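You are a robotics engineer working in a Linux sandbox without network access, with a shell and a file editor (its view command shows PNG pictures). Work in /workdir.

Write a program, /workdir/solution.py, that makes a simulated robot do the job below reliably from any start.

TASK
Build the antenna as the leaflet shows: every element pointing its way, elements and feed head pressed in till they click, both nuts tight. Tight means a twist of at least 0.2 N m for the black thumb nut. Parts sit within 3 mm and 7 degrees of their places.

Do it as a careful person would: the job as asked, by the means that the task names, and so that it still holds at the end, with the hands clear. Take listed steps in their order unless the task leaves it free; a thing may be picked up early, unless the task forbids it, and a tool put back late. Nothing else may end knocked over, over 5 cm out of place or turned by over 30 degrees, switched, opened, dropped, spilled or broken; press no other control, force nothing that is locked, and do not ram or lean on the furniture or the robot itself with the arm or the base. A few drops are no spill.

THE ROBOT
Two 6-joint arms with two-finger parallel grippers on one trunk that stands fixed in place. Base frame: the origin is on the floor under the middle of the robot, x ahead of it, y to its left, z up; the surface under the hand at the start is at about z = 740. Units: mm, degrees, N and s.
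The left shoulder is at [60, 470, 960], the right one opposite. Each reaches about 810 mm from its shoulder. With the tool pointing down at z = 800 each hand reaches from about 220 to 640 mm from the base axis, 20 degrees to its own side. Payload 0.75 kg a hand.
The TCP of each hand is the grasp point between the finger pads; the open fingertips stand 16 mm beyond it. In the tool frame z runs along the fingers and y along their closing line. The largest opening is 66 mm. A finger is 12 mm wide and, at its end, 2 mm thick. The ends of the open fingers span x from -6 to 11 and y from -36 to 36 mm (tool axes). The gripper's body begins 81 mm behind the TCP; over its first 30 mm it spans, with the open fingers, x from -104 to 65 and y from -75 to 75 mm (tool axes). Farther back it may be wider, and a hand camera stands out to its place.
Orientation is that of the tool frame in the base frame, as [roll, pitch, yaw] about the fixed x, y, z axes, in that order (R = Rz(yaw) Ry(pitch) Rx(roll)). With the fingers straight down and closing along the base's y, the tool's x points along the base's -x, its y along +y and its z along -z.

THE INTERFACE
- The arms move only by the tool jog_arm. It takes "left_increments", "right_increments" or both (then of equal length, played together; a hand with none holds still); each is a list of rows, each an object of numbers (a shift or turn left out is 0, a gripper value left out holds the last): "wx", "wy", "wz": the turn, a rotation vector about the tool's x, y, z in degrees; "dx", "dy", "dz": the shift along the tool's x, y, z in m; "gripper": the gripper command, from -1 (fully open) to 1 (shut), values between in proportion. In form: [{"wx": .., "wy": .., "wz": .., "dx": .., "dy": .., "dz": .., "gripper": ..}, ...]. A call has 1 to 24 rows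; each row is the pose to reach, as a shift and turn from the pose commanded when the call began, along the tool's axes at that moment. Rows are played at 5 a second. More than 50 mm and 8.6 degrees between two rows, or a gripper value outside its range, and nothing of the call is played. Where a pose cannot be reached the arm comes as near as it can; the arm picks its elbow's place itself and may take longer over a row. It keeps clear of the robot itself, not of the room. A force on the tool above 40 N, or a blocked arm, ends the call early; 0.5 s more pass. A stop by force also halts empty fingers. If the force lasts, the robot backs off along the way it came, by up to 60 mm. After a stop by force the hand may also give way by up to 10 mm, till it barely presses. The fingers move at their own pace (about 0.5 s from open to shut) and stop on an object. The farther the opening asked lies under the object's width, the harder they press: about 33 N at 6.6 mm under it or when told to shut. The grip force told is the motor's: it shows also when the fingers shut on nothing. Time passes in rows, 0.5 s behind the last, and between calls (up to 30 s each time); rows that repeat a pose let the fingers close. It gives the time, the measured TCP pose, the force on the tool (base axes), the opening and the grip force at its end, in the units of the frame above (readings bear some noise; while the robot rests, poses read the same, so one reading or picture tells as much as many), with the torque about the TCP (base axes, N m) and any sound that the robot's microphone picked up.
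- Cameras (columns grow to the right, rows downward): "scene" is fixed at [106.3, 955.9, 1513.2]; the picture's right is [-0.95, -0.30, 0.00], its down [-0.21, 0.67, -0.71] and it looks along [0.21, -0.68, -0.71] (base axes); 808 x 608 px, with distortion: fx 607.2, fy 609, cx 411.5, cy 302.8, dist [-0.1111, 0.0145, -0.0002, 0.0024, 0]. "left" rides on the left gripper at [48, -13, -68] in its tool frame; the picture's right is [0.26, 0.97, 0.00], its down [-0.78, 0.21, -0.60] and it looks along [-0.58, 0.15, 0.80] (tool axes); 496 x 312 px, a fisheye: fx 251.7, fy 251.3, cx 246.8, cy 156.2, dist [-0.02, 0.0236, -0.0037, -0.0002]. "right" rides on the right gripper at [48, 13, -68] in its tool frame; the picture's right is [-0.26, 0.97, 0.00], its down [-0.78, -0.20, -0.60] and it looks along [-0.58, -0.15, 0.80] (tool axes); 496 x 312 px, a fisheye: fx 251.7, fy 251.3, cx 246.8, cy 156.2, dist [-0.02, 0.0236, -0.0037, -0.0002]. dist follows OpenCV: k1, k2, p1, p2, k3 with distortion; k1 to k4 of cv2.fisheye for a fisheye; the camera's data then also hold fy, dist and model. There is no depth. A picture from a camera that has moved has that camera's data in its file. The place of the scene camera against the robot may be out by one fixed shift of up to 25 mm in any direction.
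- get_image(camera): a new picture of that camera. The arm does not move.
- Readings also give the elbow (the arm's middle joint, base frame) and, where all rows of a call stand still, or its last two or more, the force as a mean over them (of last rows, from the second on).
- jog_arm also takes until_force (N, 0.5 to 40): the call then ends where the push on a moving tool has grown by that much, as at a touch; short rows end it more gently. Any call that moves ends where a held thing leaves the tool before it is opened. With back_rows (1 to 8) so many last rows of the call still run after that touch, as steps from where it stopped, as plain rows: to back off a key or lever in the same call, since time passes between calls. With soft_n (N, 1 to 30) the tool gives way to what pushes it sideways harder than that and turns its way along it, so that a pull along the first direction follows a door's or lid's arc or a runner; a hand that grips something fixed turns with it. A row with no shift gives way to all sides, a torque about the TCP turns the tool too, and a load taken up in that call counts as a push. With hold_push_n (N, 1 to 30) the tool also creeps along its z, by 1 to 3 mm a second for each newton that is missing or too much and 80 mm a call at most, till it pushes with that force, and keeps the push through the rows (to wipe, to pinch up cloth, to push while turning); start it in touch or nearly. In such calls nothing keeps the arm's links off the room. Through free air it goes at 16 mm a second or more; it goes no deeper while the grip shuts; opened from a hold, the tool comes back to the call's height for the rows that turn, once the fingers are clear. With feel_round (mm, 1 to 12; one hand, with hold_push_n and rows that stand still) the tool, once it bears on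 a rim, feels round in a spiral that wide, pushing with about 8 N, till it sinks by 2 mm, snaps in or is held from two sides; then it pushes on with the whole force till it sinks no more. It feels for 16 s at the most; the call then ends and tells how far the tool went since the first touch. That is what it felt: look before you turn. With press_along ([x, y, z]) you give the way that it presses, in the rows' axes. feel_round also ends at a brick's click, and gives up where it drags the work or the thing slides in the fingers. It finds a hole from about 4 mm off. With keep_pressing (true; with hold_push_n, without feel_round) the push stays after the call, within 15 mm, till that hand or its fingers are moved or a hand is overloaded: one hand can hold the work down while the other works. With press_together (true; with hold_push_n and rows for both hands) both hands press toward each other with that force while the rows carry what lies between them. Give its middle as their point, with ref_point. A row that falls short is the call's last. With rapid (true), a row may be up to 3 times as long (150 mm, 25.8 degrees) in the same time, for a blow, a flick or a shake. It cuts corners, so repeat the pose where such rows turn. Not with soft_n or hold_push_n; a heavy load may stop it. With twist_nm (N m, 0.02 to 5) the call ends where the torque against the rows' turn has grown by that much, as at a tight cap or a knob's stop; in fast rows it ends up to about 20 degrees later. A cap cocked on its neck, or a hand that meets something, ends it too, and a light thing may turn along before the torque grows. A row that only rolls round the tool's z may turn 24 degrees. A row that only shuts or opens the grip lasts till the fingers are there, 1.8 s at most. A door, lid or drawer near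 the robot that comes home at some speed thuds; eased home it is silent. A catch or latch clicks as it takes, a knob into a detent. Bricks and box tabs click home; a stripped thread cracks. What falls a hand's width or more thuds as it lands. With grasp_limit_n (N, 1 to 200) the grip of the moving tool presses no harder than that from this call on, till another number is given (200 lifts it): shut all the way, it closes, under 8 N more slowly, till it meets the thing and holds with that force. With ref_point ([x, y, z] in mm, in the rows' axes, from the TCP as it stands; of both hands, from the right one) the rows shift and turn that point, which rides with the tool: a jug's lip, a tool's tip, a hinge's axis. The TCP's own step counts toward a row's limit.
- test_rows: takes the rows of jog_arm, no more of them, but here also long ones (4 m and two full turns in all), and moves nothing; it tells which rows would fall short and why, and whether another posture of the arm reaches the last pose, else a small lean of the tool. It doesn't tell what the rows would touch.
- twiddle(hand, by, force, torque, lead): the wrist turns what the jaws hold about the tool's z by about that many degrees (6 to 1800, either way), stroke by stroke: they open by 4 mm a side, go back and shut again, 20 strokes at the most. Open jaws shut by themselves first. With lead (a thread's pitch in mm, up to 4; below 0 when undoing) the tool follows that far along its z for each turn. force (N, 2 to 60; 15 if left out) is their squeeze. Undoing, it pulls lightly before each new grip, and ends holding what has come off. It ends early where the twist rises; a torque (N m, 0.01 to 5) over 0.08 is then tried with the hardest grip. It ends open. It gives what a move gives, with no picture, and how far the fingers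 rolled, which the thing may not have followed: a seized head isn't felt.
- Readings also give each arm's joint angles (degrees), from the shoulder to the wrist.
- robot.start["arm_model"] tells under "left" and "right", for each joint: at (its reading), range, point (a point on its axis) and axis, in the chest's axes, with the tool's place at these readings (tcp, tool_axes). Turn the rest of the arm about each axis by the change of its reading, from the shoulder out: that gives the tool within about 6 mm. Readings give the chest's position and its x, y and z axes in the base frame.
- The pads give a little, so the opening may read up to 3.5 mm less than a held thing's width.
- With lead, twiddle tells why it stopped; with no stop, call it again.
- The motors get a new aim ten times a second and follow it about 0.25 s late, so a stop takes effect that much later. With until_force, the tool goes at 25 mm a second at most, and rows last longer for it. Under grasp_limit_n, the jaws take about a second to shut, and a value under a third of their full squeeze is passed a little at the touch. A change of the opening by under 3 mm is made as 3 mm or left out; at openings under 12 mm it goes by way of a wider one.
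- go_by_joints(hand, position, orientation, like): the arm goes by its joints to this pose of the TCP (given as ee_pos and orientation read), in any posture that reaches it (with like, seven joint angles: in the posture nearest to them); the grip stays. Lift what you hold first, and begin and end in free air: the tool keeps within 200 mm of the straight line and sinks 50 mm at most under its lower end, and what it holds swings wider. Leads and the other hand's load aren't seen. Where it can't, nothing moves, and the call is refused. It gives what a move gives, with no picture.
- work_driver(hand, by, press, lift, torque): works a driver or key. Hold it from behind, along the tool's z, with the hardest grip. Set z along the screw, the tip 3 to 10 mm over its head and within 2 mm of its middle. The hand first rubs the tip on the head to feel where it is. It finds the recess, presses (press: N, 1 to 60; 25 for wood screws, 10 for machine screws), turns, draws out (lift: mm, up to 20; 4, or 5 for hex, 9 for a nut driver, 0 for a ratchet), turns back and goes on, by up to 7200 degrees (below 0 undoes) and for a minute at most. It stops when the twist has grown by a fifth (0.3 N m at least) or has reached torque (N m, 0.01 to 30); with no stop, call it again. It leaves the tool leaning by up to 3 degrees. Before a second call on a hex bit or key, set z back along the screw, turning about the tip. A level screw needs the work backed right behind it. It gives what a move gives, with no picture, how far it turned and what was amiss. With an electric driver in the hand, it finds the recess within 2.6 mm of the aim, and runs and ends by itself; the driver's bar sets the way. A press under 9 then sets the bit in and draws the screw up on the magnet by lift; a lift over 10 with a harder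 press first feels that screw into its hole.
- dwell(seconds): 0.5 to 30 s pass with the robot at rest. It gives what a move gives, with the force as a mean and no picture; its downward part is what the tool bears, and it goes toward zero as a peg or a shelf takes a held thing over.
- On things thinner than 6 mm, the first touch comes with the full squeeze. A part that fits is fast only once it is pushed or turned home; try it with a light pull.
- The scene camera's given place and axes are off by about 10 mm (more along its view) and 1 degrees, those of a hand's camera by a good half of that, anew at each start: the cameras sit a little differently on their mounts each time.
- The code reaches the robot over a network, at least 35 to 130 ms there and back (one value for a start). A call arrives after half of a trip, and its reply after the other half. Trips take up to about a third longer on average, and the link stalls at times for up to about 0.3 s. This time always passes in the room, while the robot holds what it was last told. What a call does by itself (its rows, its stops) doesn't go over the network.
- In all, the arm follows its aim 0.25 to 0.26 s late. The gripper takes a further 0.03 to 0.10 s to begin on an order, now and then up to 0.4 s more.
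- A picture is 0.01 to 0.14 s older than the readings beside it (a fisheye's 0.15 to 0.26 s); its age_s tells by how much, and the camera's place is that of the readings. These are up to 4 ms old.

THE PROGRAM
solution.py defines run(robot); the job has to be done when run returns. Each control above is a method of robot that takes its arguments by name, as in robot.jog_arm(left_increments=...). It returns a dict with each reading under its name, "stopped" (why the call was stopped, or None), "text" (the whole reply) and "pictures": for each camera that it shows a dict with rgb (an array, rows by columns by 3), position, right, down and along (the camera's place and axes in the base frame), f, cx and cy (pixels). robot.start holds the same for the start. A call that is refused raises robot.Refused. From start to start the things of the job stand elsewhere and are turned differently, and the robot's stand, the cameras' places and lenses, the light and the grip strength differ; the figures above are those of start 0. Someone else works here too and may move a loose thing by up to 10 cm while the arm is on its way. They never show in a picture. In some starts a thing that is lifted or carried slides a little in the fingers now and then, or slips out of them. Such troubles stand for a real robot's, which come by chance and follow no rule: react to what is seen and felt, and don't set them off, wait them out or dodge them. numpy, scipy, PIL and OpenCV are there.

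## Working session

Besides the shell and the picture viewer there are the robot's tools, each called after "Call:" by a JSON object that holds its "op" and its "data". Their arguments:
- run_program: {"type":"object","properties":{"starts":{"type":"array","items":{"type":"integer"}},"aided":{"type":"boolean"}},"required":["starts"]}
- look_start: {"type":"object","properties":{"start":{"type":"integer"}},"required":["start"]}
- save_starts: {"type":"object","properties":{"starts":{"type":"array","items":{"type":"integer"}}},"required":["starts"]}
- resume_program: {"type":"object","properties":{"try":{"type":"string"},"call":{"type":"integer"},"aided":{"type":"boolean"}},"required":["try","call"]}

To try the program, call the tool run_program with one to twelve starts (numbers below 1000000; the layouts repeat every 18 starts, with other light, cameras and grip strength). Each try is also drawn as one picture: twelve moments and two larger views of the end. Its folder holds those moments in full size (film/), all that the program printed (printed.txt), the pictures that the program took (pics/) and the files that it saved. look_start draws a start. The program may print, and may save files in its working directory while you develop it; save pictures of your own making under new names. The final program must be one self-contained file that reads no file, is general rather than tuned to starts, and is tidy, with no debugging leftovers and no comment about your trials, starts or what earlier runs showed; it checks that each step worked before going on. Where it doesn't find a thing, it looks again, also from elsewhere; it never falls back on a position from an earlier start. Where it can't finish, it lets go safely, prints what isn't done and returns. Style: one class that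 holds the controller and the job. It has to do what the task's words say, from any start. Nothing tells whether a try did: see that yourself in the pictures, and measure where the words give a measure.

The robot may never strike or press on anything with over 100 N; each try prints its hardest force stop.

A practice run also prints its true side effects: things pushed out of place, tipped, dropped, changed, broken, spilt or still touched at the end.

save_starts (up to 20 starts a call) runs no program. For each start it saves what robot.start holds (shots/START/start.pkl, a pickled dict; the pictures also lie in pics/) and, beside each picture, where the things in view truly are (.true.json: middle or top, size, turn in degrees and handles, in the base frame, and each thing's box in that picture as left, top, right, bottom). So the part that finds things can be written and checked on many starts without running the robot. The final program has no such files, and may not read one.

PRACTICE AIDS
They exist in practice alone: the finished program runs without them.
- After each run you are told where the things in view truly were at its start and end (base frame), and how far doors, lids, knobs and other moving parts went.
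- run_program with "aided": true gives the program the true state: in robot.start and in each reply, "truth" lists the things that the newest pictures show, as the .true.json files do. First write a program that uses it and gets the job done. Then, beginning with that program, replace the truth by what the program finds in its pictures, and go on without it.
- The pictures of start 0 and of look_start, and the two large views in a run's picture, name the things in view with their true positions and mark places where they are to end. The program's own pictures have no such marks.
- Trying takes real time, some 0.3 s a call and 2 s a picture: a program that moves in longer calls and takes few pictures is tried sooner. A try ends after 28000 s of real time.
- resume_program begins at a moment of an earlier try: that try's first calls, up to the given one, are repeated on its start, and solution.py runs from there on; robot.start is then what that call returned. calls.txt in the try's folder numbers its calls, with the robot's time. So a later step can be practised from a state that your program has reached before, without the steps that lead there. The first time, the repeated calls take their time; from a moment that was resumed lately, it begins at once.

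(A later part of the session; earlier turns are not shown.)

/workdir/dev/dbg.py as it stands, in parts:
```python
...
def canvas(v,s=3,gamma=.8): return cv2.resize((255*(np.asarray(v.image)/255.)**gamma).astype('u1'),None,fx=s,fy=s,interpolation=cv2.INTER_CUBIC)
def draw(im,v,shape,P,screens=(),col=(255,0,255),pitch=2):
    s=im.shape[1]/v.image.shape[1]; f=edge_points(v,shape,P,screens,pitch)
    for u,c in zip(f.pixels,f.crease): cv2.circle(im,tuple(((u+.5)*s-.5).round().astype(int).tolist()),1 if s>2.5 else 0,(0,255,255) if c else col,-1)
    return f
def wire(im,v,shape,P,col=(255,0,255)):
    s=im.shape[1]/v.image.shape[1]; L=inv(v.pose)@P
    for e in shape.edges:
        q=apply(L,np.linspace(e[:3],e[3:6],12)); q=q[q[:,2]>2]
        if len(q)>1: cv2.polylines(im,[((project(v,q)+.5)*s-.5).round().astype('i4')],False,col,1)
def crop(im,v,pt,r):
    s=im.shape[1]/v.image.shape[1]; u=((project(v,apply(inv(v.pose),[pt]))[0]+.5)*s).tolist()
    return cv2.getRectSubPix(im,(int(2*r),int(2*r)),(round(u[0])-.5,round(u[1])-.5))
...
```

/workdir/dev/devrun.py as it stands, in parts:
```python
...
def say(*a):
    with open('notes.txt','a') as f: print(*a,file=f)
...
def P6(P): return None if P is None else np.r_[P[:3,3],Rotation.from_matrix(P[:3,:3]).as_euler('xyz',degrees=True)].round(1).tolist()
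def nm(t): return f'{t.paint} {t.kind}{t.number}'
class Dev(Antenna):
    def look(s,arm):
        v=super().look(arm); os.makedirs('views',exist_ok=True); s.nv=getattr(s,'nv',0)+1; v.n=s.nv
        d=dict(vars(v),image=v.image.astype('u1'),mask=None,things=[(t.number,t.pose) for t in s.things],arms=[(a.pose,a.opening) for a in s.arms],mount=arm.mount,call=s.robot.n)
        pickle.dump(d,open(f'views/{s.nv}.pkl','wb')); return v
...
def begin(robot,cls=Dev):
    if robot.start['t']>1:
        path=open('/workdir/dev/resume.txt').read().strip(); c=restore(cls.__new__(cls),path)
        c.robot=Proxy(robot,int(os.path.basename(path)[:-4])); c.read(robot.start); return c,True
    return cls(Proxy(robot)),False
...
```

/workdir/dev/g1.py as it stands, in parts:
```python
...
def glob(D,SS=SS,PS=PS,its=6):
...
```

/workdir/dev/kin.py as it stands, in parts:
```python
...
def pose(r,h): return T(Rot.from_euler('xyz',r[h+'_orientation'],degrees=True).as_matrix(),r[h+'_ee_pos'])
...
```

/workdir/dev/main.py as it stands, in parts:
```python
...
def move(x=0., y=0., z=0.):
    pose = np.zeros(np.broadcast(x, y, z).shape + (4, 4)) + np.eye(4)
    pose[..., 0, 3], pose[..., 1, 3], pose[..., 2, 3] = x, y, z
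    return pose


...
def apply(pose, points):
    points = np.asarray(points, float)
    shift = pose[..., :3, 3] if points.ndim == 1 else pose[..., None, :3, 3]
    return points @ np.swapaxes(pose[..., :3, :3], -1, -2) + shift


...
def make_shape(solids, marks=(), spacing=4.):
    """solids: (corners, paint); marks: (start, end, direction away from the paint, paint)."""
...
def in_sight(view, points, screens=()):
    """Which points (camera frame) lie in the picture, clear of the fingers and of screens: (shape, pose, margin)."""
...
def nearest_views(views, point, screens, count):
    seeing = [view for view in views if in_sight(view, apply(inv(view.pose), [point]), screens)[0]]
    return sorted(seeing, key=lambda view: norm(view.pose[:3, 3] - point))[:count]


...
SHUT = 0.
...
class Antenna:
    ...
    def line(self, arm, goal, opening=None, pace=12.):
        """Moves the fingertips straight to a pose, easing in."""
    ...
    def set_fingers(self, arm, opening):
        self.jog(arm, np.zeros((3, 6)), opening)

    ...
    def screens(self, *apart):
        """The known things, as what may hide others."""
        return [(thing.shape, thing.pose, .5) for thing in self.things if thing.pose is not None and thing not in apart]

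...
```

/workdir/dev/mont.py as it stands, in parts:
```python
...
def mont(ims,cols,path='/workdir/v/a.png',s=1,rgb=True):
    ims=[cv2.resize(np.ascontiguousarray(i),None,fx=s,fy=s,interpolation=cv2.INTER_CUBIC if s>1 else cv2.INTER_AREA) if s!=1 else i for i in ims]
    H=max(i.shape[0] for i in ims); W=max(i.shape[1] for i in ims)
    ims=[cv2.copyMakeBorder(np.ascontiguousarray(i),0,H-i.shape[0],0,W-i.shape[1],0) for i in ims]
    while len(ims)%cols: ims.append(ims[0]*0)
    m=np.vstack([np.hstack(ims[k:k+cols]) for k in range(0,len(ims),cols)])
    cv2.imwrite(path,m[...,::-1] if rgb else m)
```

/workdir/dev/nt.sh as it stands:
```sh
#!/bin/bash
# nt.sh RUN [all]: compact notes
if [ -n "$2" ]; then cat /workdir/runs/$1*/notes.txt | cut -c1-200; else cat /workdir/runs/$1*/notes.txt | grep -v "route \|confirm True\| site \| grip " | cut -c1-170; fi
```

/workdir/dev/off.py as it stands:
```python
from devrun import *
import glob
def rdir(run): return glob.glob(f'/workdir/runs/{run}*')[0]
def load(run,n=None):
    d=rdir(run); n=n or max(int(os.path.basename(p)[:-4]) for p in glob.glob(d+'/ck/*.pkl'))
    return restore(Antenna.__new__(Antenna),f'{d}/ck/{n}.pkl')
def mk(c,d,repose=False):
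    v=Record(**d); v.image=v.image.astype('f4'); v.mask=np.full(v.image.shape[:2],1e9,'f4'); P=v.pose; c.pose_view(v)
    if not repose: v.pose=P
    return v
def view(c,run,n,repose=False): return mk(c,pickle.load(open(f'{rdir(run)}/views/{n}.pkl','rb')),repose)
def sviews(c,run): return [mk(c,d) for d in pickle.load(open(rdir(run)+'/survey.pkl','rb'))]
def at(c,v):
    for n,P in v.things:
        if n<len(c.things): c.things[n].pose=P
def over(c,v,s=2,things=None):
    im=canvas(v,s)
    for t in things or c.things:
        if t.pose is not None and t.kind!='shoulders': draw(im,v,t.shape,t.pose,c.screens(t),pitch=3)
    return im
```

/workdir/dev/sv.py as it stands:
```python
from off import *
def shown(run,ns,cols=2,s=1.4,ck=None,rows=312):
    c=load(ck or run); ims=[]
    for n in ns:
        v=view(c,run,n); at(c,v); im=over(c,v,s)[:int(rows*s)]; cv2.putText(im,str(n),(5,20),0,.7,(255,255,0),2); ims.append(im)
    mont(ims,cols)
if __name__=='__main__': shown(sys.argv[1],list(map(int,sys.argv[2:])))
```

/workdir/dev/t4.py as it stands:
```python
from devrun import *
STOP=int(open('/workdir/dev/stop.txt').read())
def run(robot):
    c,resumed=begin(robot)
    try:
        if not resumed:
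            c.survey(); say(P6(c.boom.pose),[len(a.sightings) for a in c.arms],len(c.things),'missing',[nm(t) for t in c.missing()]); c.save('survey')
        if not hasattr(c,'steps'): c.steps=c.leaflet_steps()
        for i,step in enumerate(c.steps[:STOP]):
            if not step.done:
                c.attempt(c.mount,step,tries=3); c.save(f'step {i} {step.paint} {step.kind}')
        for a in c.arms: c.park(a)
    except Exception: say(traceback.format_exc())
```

View /workdir/start0/pics/000_scene.png

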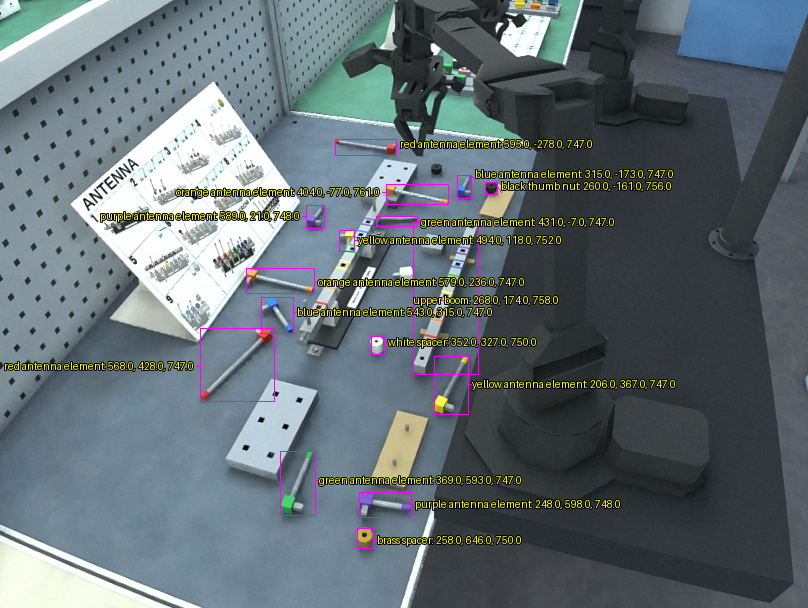

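```bash
cd /workdir/dev; export OMP_NUM_THREADS=1 OPENBLAS_NUM_THREADS=1; python3 sv.py 016 72 73 74 75; grep -n "" /workdir/runs/016_start0/calls.txt | sed -n 303,335p | cut -c1-220
```

```text
303:303 546.4 s jog_arm
304:304 547.5 s dwell
305:305 547.7 s get_image
306:306 550.6 s jog_arm
307:307 551.7 s dwell
308:308 551.8 s get_image
309:309 553.4 s jog_arm
310:310 554.4 s jog_arm
311:311 556.1 s jog_arm
312:312 557.1 s jog_arm
313:313 558.1 s jog_arm
314:314 559.2 s jog_arm
315:315 560.2 s jog_arm
316:316 561.3 s jog_arm
317:317 562.3 s jog_arm
318:318 563.3 s jog_arm
319:319 564.4 s jog_arm
320:320 565.4 s jog_arm
321:321 566.5 s jog_arm
322:322 567.5 s jog_arm
323:323 568.5 s jog_arm
324:324 569.5 s jog_arm
325:325 570.6 s jog_arm
326:326 572.0 s jog_arm
327:327 574.1 s jog_arm
328:328 582.5 s jog_arm
329:329 586.7 s jog_arm
330:330 592.2 s jog_arm
331:331 593.2 s jog_arm
332:332 594.4 s dwell
333:333 594.5 s get_image
334:334 600.8 s jog_arm
335:335 601.8 s jog_arm
```

View /workdir/v/a.png

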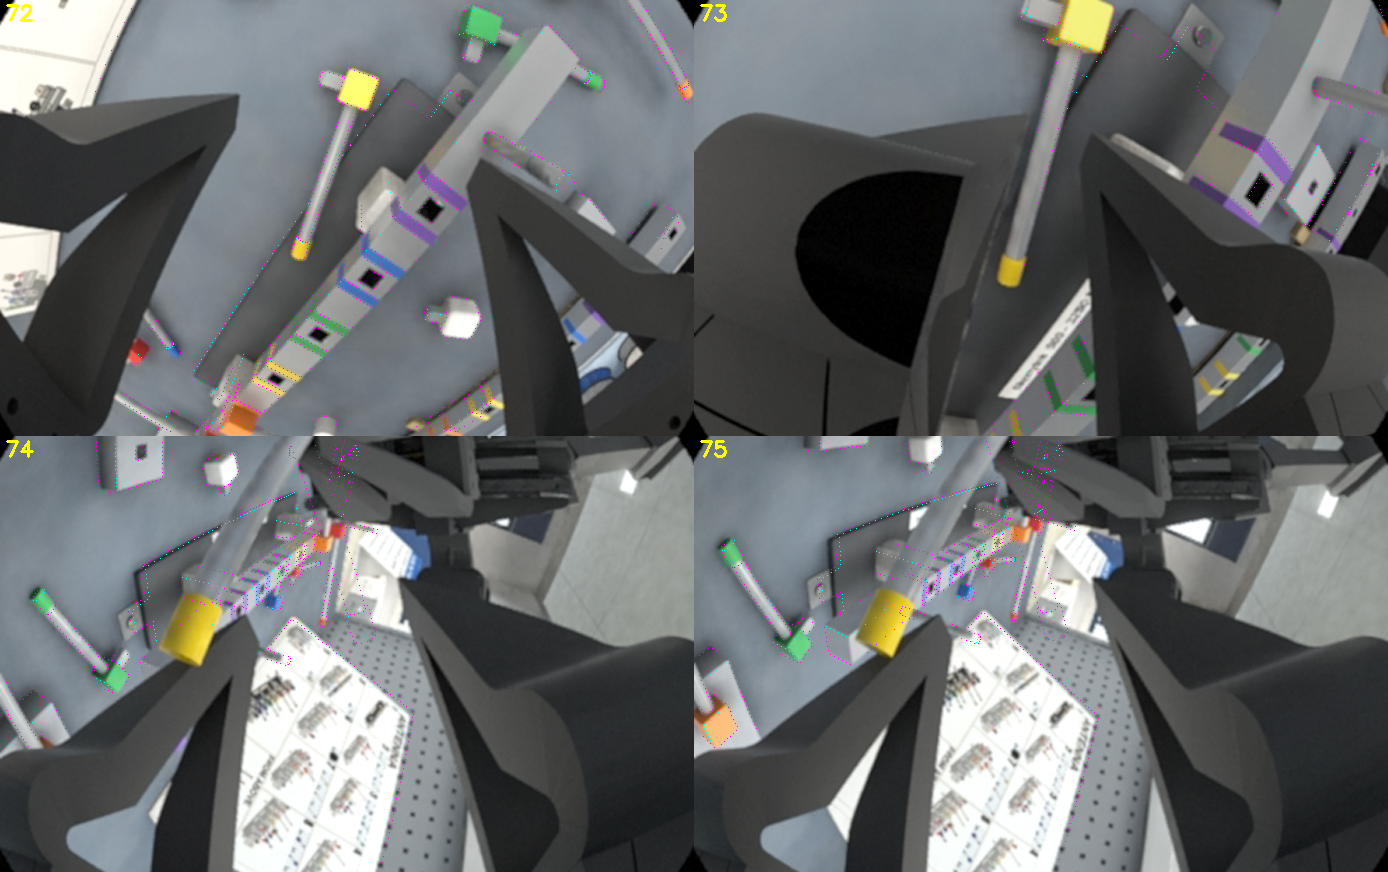

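```bash
cd /workdir/dev; cat > t5.py <<'E'
from devrun import *
def run(robot):
    c,resumed=begin(robot)
    try:
        a=c.arms[0]; c.look(a); c.set_fingers(a,SHUT); c.look(a); say(a.opening,c.reply['left_contact_force'])
        for dz in (6,10,24):
            c.line(a,move(z=dz)@a.pose,pace=8); c.look(a); say(dz,a.opening,P6(a.pose),c.reply['left_contact_force'])
    except Exception: say(traceback.format_exc())
E
echo /workdir/runs/016_start0/ck/302.pkl > resume.txt; cat ../solution.py; sed -i 's/from t4 /from t5 /' ../solution.py
```

```text
import sys; sys.path.insert(0,'/workdir/dev')
from t4 import run
```

Call:
{"op": "resume_program", "data": {"try": "016_start0", "call": 325}}

```text
start 0: the program ran to its end; ended at 577 s after 14 calls; force stops 1, the hardest at 40 N; side effects: none; picture: runs/017_start0/film.png
truly, at the start (base frame, mm): upper boom middle [268.0, 174.0, 758.0], turned -90.0 degrees; red antenna element middle [568.0, 428.0, 747.0], turned 74.0 degrees; red antenna element middle [595.0, -278.0, 747.0], turned -4.0 degrees; orange antenna element middle [579.0, 236.0, 747.0], turned 180.0 degrees; orange antenna element middle [404.0, -77.0, 761.0], turned 89.0 degrees; yellow antenna element middle [206.0, 367.0, 747.0], turned -98.0 degrees; yellow antenna element middle [494.0, 118.0, 752.0], turned -75.0 degrees; green antenna element middle [369.0, 593.0, 747.0], turned -87.0 degrees; green antenna element middle [431.0, -7.0, 747.0], turned -158.0 degrees; blue antenna element middle [543.0, 315.0, 747.0], turned 141.0 degrees; blue antenna element middle [315.0, -173.0, 747.0], turned -91.0 degrees; purple antenna element middle [248.0, 598.0, 748.0], turned -170.0 degrees; purple antenna element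 middle [589.0, 21.0, 748.0], turned -87.0 degrees; brass spacer middle [258.0, 646.0, 750.0], turned -179.0 degrees; white spacer middle [352.0, 327.0, 750.0], turned 5.0 degrees; black thumb nut middle [260.0, -161.0, 756.0], turned 130.0 degrees
truly, at the end (base frame, mm): upper boom middle [268.0, 174.0, 758.0], turned -90.0 degrees; red antenna element middle [568.0, 428.0, 747.0], turned 74.0 degrees; red antenna element middle [521.0, 325.0, 812.0], turned -90.0 degrees; orange antenna element middle [574.0, 233.0, 747.0], turned -180.0 degrees; orange antenna element middle [404.0, -77.0, 761.0], turned 89.0 degrees; yellow antenna element middle [206.0, 367.0, 747.0], turned -98.0 degrees; yellow antenna element middle [490.0, 122.0, 752.0], turned -72.0 degrees; green antenna element middle [369.0, 593.0, 747.0], turned -87.0 degrees; green antenna element middle [431.0, -7.0, 747.0], turned -158.0 degrees; blue antenna element middle [543.0, 315.0, 747.0], turned 141.0 degrees; blue antenna element middle [315.0, -173.0, 747.0], turned -91.0 degrees; purple antenna element middle [248.0, 598.0, 748.0], turned -170.0 degrees; purple antenna element middle [589.0, 21.0, 748.0], turned -87.0 degrees; brass spacer middle [258.0, 646.0, 750.0], turned -179.0 degrees; white spacer middle [352.0, 327.0, 750.0], turned 5.0 degrees; black thumb nut middle [260.0, -161.0, 756.0], turned 130.0 degrees
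```

```bash
cd /workdir/dev; export OMP_NUM_THREADS=1 OPENBLAS_NUM_THREADS=1; ./nt.sh 017 a; ls ../runs/017_start0/views; python3 - <<'E'
from off import *
c=load('016'); ims=[]
for n in (72,73,74,75,76):
    try: ims.append(canvas(view(c,'017',n),1.))
    except Exception as e: print(e)
mont(ims,3)
E
```

```text
0.0 [-2.4, 2.4, 3.4]
6 0.0 [489.7, 122.2, 756.8, 169.9, -10.9, -69.2] [5.9, -4.0, 1.7]
10 0.0 [486.7, 124.0, 757.1, 169.3, -10.1, -69.1] [5.0, -3.8, -0.2]
24 0.0 [482.6, 126.8, 771.4, 168.6, -9.0, -69.1] [1.1, -1.0, -3.2]
72.pkl
73.pkl
74.pkl
75.pkl
76.pkl
```

View /workdir/v/a.png

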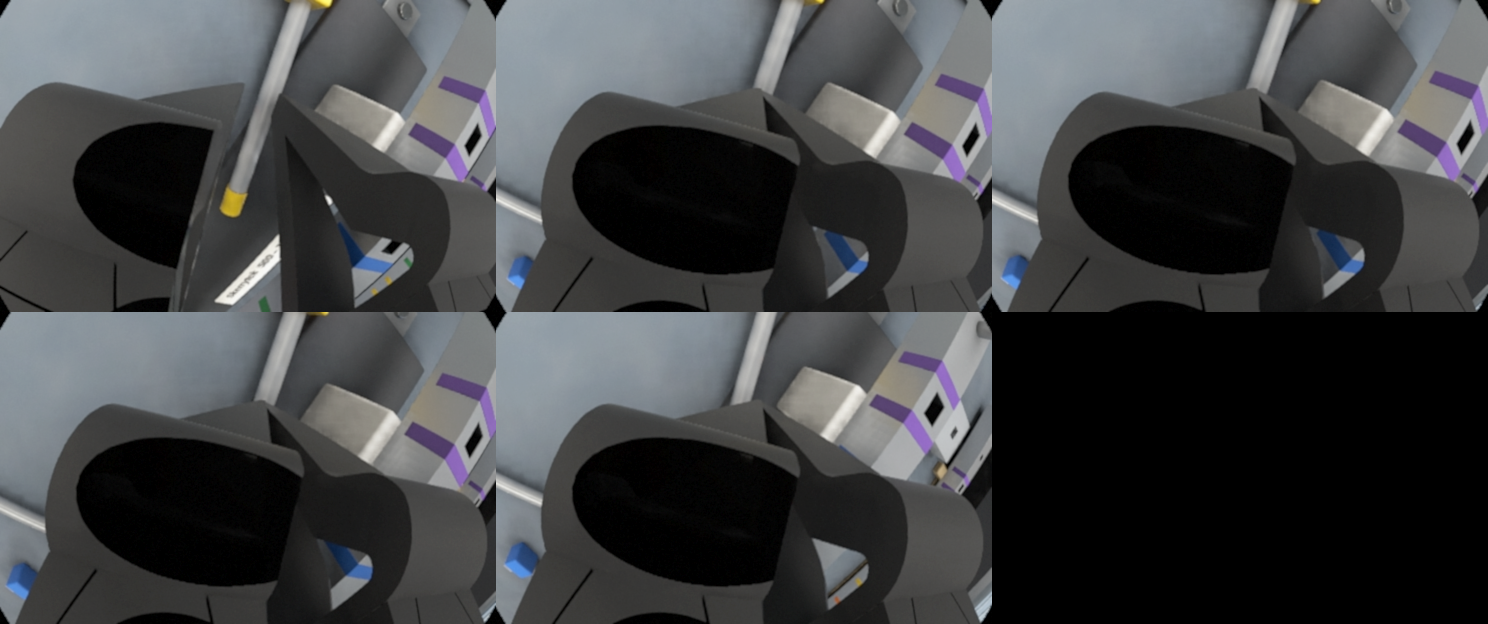

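```bash
cd /workdir/dev; export OMP_NUM_THREADS=1 OPENBLAS_NUM_THREADS=1; python3 - <<'E'
from off import *
c=load('013'); V=[view(c,'013',n,True) for n in range(1,58)]
ims=[]
for t in c.things:
    if t.kind in('tray','base plate'):
        pt=apply(t.pose,t.shape.middle); print(nm(t),P6(t.pose))
        for v in nearest_views(V,pt,[],3):
            im=canvas(v,3.5); draw(im,v,t.shape,t.pose,c.screens(t),pitch=6); ims.append(crop(im,v,pt,210))
mont(ims,3)
t=[t for t in c.things if t.kind=='base plate'][0]
for h in (3,4.5,6,7,8):
  for w in (35,36,37.5):
    sh=make_shape([(box((-w, w), (-304, -16), (FLOOR, FLOOR + h)), 'black')])
    r=fit(V[:30],sh,t.pose,[.01]*6,c.screens(t),(2,1.5)); print(h,w,round(r.score,2),end=' | ')
E
```

```text
black base plate21 [450.3, 364.5, 810.0, 0.0, 0.0, 0.2]
wood tray26 [241.5, -135.4, 748.0, 0.0, -0.0, -4.4]
wood tray27 [254.9, 499.4, 748.7, 0.0, -0.0, 0.3]
3 35 0.53 | 3 36 0.37 | 3 37.5 0.14 | 4.5 35 0.55 | 4.5 36 0.38 | 4.5 37.5 0.14 | 6 35 0.54 | 6 36 0.37 | 6 37.5 0.12 | 7 35 0.57 | 7 36 0.38 | 7 37.5 0.13 | 8 35 0.59 | 8 36 0.38 | 8 37.5 0.14 | 
```

View /workdir/v/a.png

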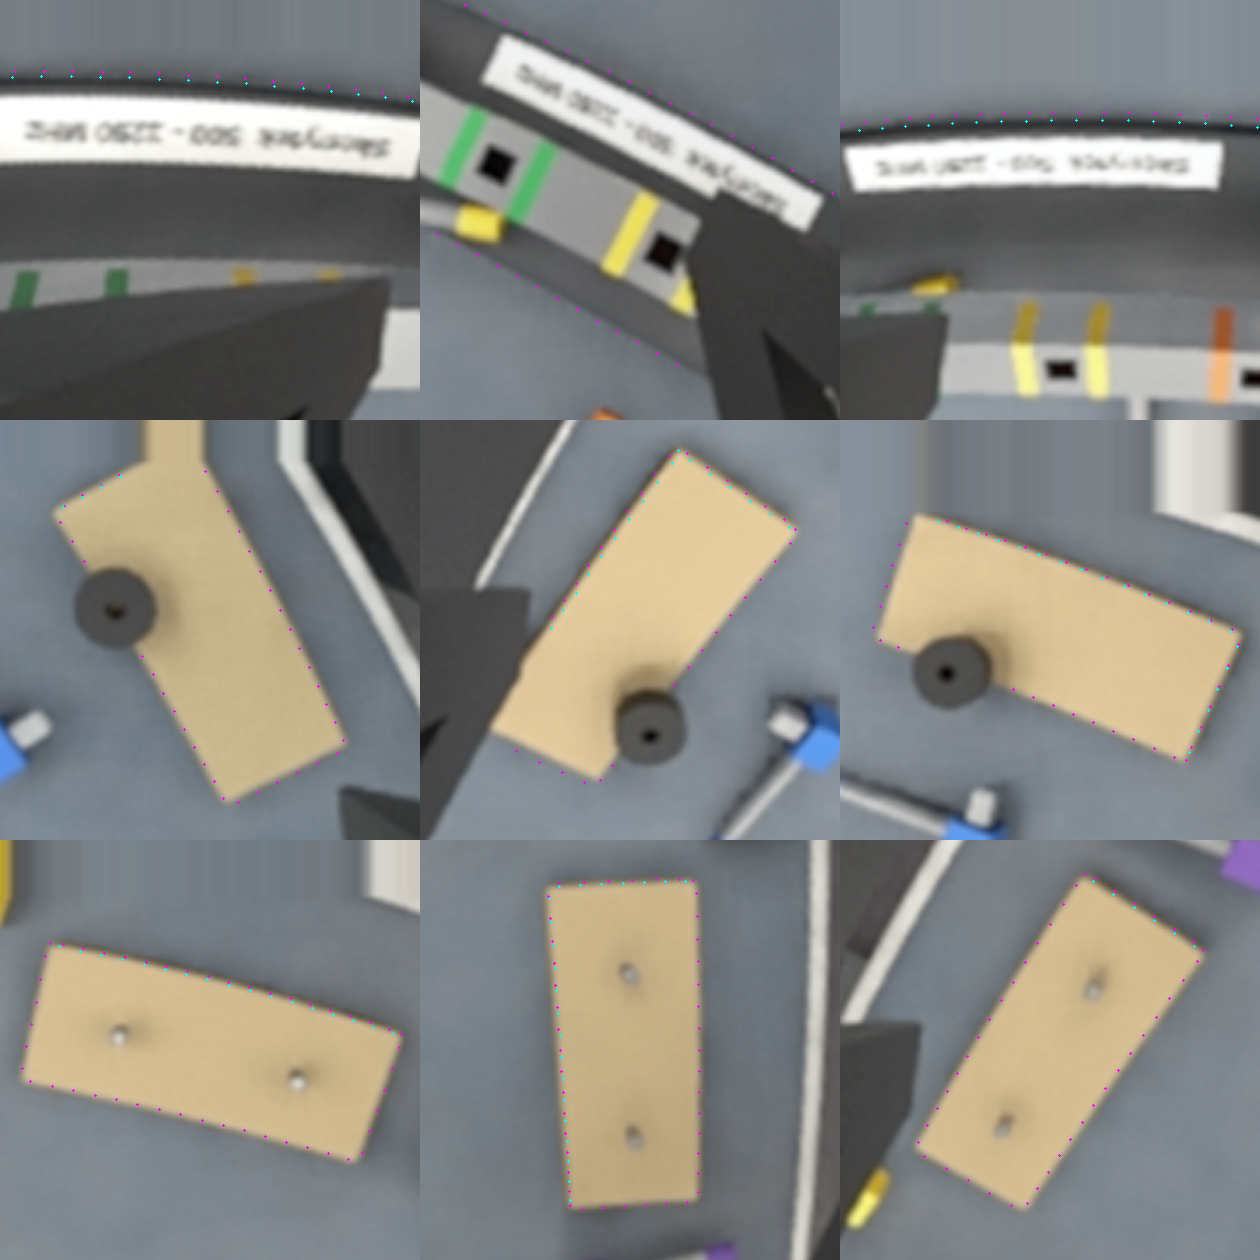

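```bash
cd /workdir/dev; export OMP_NUM_THREADS=1 OPENBLAS_NUM_THREADS=1; python3 - <<'E'
from off import *
c=load('013'); V=[view(c,'013',n,True) for n in range(1,58)]+[view(c,'016',n,True) for n in (72,73,74,75)]
t=[t for t in c.things if t.kind=='base plate'][0]; st_=[t for t in c.things if t.kind=='stand'][0]
def f(p):
    w,h,a,b=p
    sh=make_shape([(box((-w, w), (a, b), (FLOOR, FLOOR + h)), 'black')])
    return fit(V[:16]+V[-4:],sh,t.pose,[.01]*6,c.screens(t),(1.5,)).score
p=np.array([35,8,-304,-16.])
for it in range(2):
  for i,rng in enumerate(([34,34.5,35,35.5],[4,6,7,8,9,10,12],np.arange(-308,-299,1.),np.arange(-20,-11,1.))):
    sc=[]
    for x in rng: q=p.copy(); q[i]=x; sc.append(f(q))
    p[i]=rng[int(np.argmax(sc))]
    if it: print(i,np.array(rng),np.array(sc).round(3))
print(p)
import json,glob
for k in range(18):
    T=json.load(open(glob.glob(f'/workdir/shots/{k}/pics/*scene*.true.json')[0]))
    T=T if isinstance(T,list) else T.get('things',T)
    print(k,[(x['name'][:9],x['middle'][2]) for x in T if ('nut' in x['name'] or 'spacer' in x['name'] or 'feed' in x['name'])])
E
```

```text
0 [34.  34.5 35.  35.5] [0.51 0.6  0.62 0.53]
1 [ 4  6  7  8  9 10 12] [0.62 0.57 0.56 0.54 0.52 0.52 0.53]
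2 [-308. -307. -306. -305. -304. -303. -302. -301. -300.] [0.62 0.62 0.62 0.62 0.62 0.58 0.58 0.58 0.58]
3 [-20. -19. -18. -17. -16. -15. -14. -13. -12.] [0.55 0.55 0.55 0.55 0.57 0.58 0.59 0.6  0.62]
[  35.    4. -308.  -12.]Traceback (most recent call last):
  File "<stdin>", line 20, in <module>
KeyError: 'middle'
```

```bash
cd /workdir/dev; export OMP_NUM_THREADS=1 OPENBLAS_NUM_THREADS=1; python3 - <<'E'
from off import *
import json,glob
for k in range(18):
    T=json.load(open(glob.glob(f'/workdir/shots/{k}/pics/*scene*.true.json')[0]))
    T=T if isinstance(T,list) else T.get('things',T)
    if k==0: print(T[0], [x for x in T if 'middle' not in x][:2])
    print(k,[(x['name'][:9],x['middle'][2]) for x in T if 'middle' in x and ('nut' in x['name'] or 'spacer' in x['name'] or 'feed' in x['name'])],end=' ')
c=load('013'); t=[t for t in c.things if t.kind=='base plate'][0]; st_=[t for t in c.things if t.kind=='stand'][0]
ims=[]
V=[view(c,'013',n,True) for n in range(1,58)]+[view(c,'016',n,True) for n in (72,73,74,75)]
for y in (-310,-10):
    pt=apply(t.pose,(0,y,FLOOR))
    vs=sorted([v for v in V if in_sight(v,apply(inv(v.pose),[pt]),[])[0]],key=lambda v:norm(v.pose[:3,3]-pt)+ (v.pose[2,3]-740)*.5)
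    for v in vs[:3]:
        im=canvas(v,4,.6); wire(im,v,make_shape([(box((-35,35),(-310,-10),(FLOOR,FLOOR+8)),'black')]),t.pose); ims.append(crop(im,v,pt,230))
mont(ims,3)
E
```

```text
{'name': 'upper boom', 'centre': [268.0, 174.0, 758.0], 'size': [380.0, 20.0, 20.0], 'yaw': -90.0, 'tilt': 0, 'foot_top_z': [748.0, 768.0], 'box': [413, 222, 478, 374]} [{'name': 'upper boom', 'centre': [268.0, 174.0, 758.0], 'size': [380.0, 20.0, 20.0], 'yaw': -90.0, 'tilt': 0, 'foot_top_z': [748.0, 768.0], 'box': [413, 222, 478, 374]}, {'name': 'red antenna element', 'centre': [568.0, 428.0, 747.0], 'size': [18.0, 159.0, 29.0], 'yaw': 74.0, 'tilt': 90, 'foot_top_z': [736.0, 759.0], 'box': [200, 328, 274, 401]}]
0 [] 1 [] 2 [] 3 [] 4 [] 5 [] 6 [] 7 [] 8 [] 9 [] 10 [] 11 [] 12 [] 13 [] 14 [] 15 [] 16 [] 17 [] 
```

View /workdir/v/a.png

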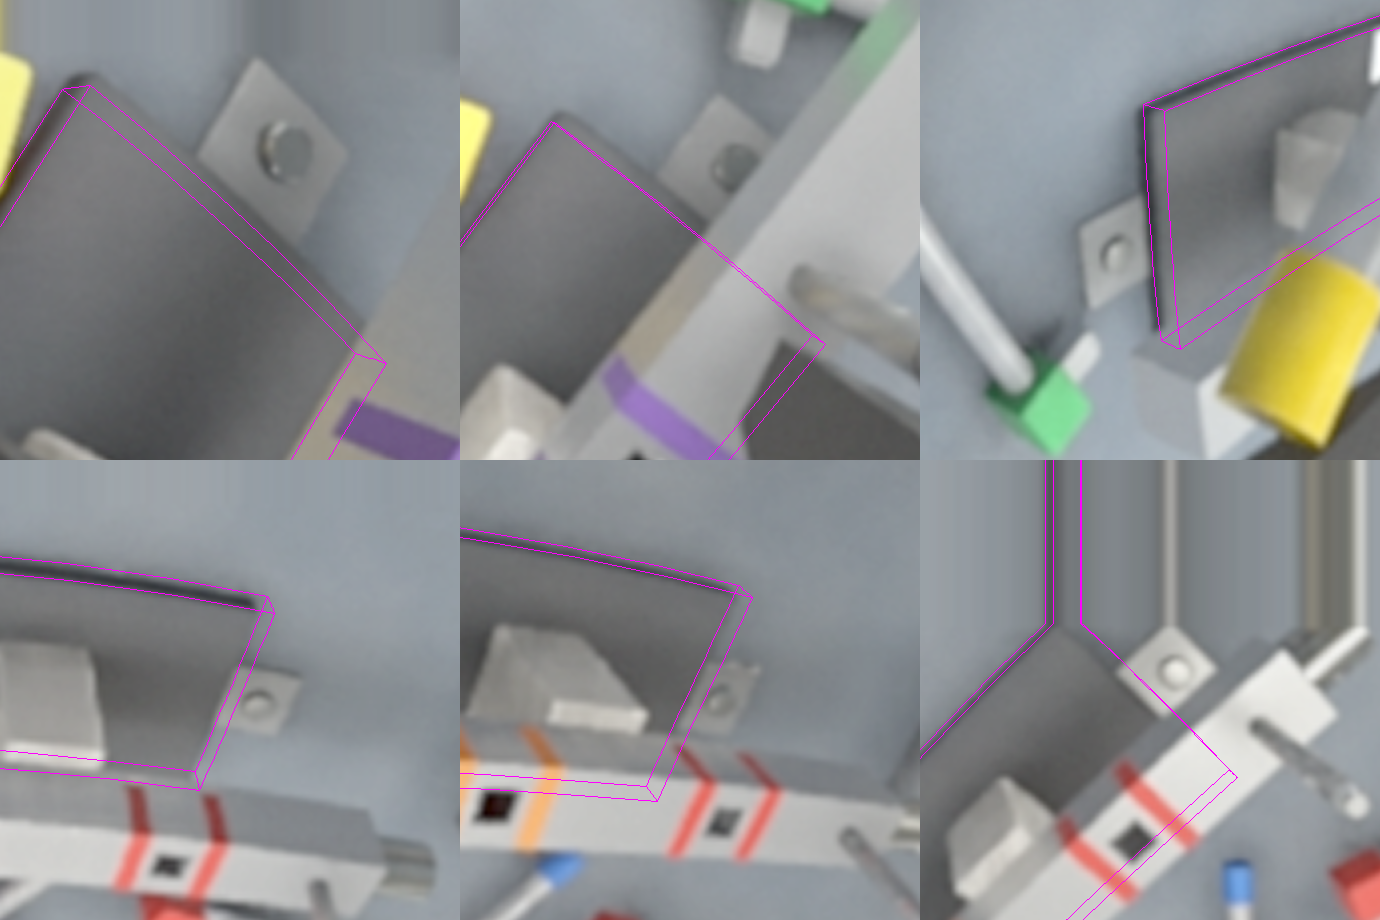

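```bash
cd /workdir/dev; export OMP_NUM_THREADS=1 OPENBLAS_NUM_THREADS=1; python3 - <<'E'
import json,glob
for k in range(18):
    T=json.load(open(glob.glob(f'/workdir/shots/{k}/pics/*scene*.true.json')[0]))
    T=T if isinstance(T,list) else T.get('things',T)
    print(k,[(x['name'][:7],x['foot_top_z'],x['tilt']) for x in T if ('nut' in x['name'] or 'spacer' in x['name'] or 'feed' in x['name'])])
print([x for x in T if ('nut' in x['name'] or 'spacer' in x['name'] or 'feed' in x['name'])])
E
cat sub.py; grep -n "twiddle" -r /workdir/runs/*/calls.txt | head -3
```

```text
0 [('brass s', [740.0, 760.0], 0), ('white s', [740.0, 760.0], 0), ('black t', [748.0, 765.0], 0)]
1 [('brass s', [740.0, 760.0], 0), ('white s', [740.0, 760.0], 0), ('black t', [740.0, 757.0], 0)]
2 [('brass s', [740.0, 760.0], 0), ('white s', [740.0, 760.0], 0), ('black t', [740.0, 757.0], 0)]
3 [('brass s', [740.0, 760.0], 0), ('white s', [740.0, 760.0], 0), ('black t', [740.0, 757.0], 0)]
4 [('brass s', [740.0, 759.0], 90), ('white s', [740.0, 760.0], 0), ('black t', [740.0, 757.0], 0)]
5 [('brass s', [740.0, 760.0], 0), ('white s', [740.0, 760.0], 0), ('black t', [740.0, 757.0], 0)]
6 [('brass s', [740.0, 760.0], 0), ('white s', [740.0, 760.0], 0), ('black t', [740.0, 757.0], 0)]
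7 [('brass s', [740.0, 760.0], 0), ('white s', [748.0, 768.0], 0), ('black t', [740.0, 757.0], 0)]
8 [('brass s', [740.0, 760.0], 0), ('white s', [740.0, 760.0], 0), ('black t', [740.0, 757.0], 0)]
9 [('brass s', [740.0, 760.0], 0), ('white s', [740.0, 760.0], 0), ('black t', [748.0, 765.0], 0)]
10 [('brass s', [740.0, 760.0], 0), ('white s', [740.0, 760.0], 0), ('black t', [740.0, 757.0], 0)]
11 [('brass s', [740.0, 760.0], 0), ('white s', [740.0, 760.0], 0), ('black t', [740.0, 757.0], 0)]
12 [('brass s', [740.0, 760.0], 0), ('white s', [740.0, 760.0], 0), ('black t', [740.0, 757.0], 0)]
13 [('brass s', [740.0, 760.0], 0), ('white s', [740.0, 760.0], 0), ('black t', [739.0, 760.0], 7)]
14 [('brass s', [740.0, 760.0], 0), ('white s', [740.0, 760.0], 0), ('black t', [740.0, 757.0], 0)]
15 [('brass s', [740.0, 760.0], 0), ('white s', [740.0, 760.0], 0), ('black t', [740.0, 757.0], 0)]
16 [('brass s', [740.0, 760.0], 0), ('white s', [748.0, 768.0], 0), ('black t', [740.0, 757.0], 0)]
17 [('brass s', [740.0, 760.0], 0), ('white s', [740.0, 760.0], 0), ('black t', [739.0, 759.0], 6)]
[{'name': 'brass spacer', 'centre': [634.0, 524.0, 750.0], 'size': [20.0, 19.0, 20.0], 'yaw': -153.0, 'tilt': 0, 'foot_top_z': [740.0, 760.0], 'box': [292, 315, 304, 330]}, {'name': 'white spacer', 'centre': [301.0, 555.0, 750.0], 'size': [20.0, 19.0, 20.0], 'yaw': 142.0, 'tilt': 0, 'foot_top_z': [740.0, 760.0], 'box': [441, 392, 453, 408]}, {'name': 'black thumb nut', 'centre': [454.0, 311.0, 749.0], 'size': [26.0, 25.0, 17.0], 'yaw': 78.0, 'tilt': 6, 'foot_top_z': [739.0, 759.0], 'box': [426, 280, 439, 293]}]
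def sub(f,a,b,n=1):
    f='/workdir/src/'+f; s=open(f).read(); assert s.count(a)==n,(f,a,s.count(a)); open(f,'w').write(s.replace(a,b))
def cut(f,a,b,new):
    f='/workdir/src/'+f; s=open(f).read(); i=s.index(a); j=s.index(b,i) if b else len(s); open(f,'w').write(s[:i]+new+s[j:])
```

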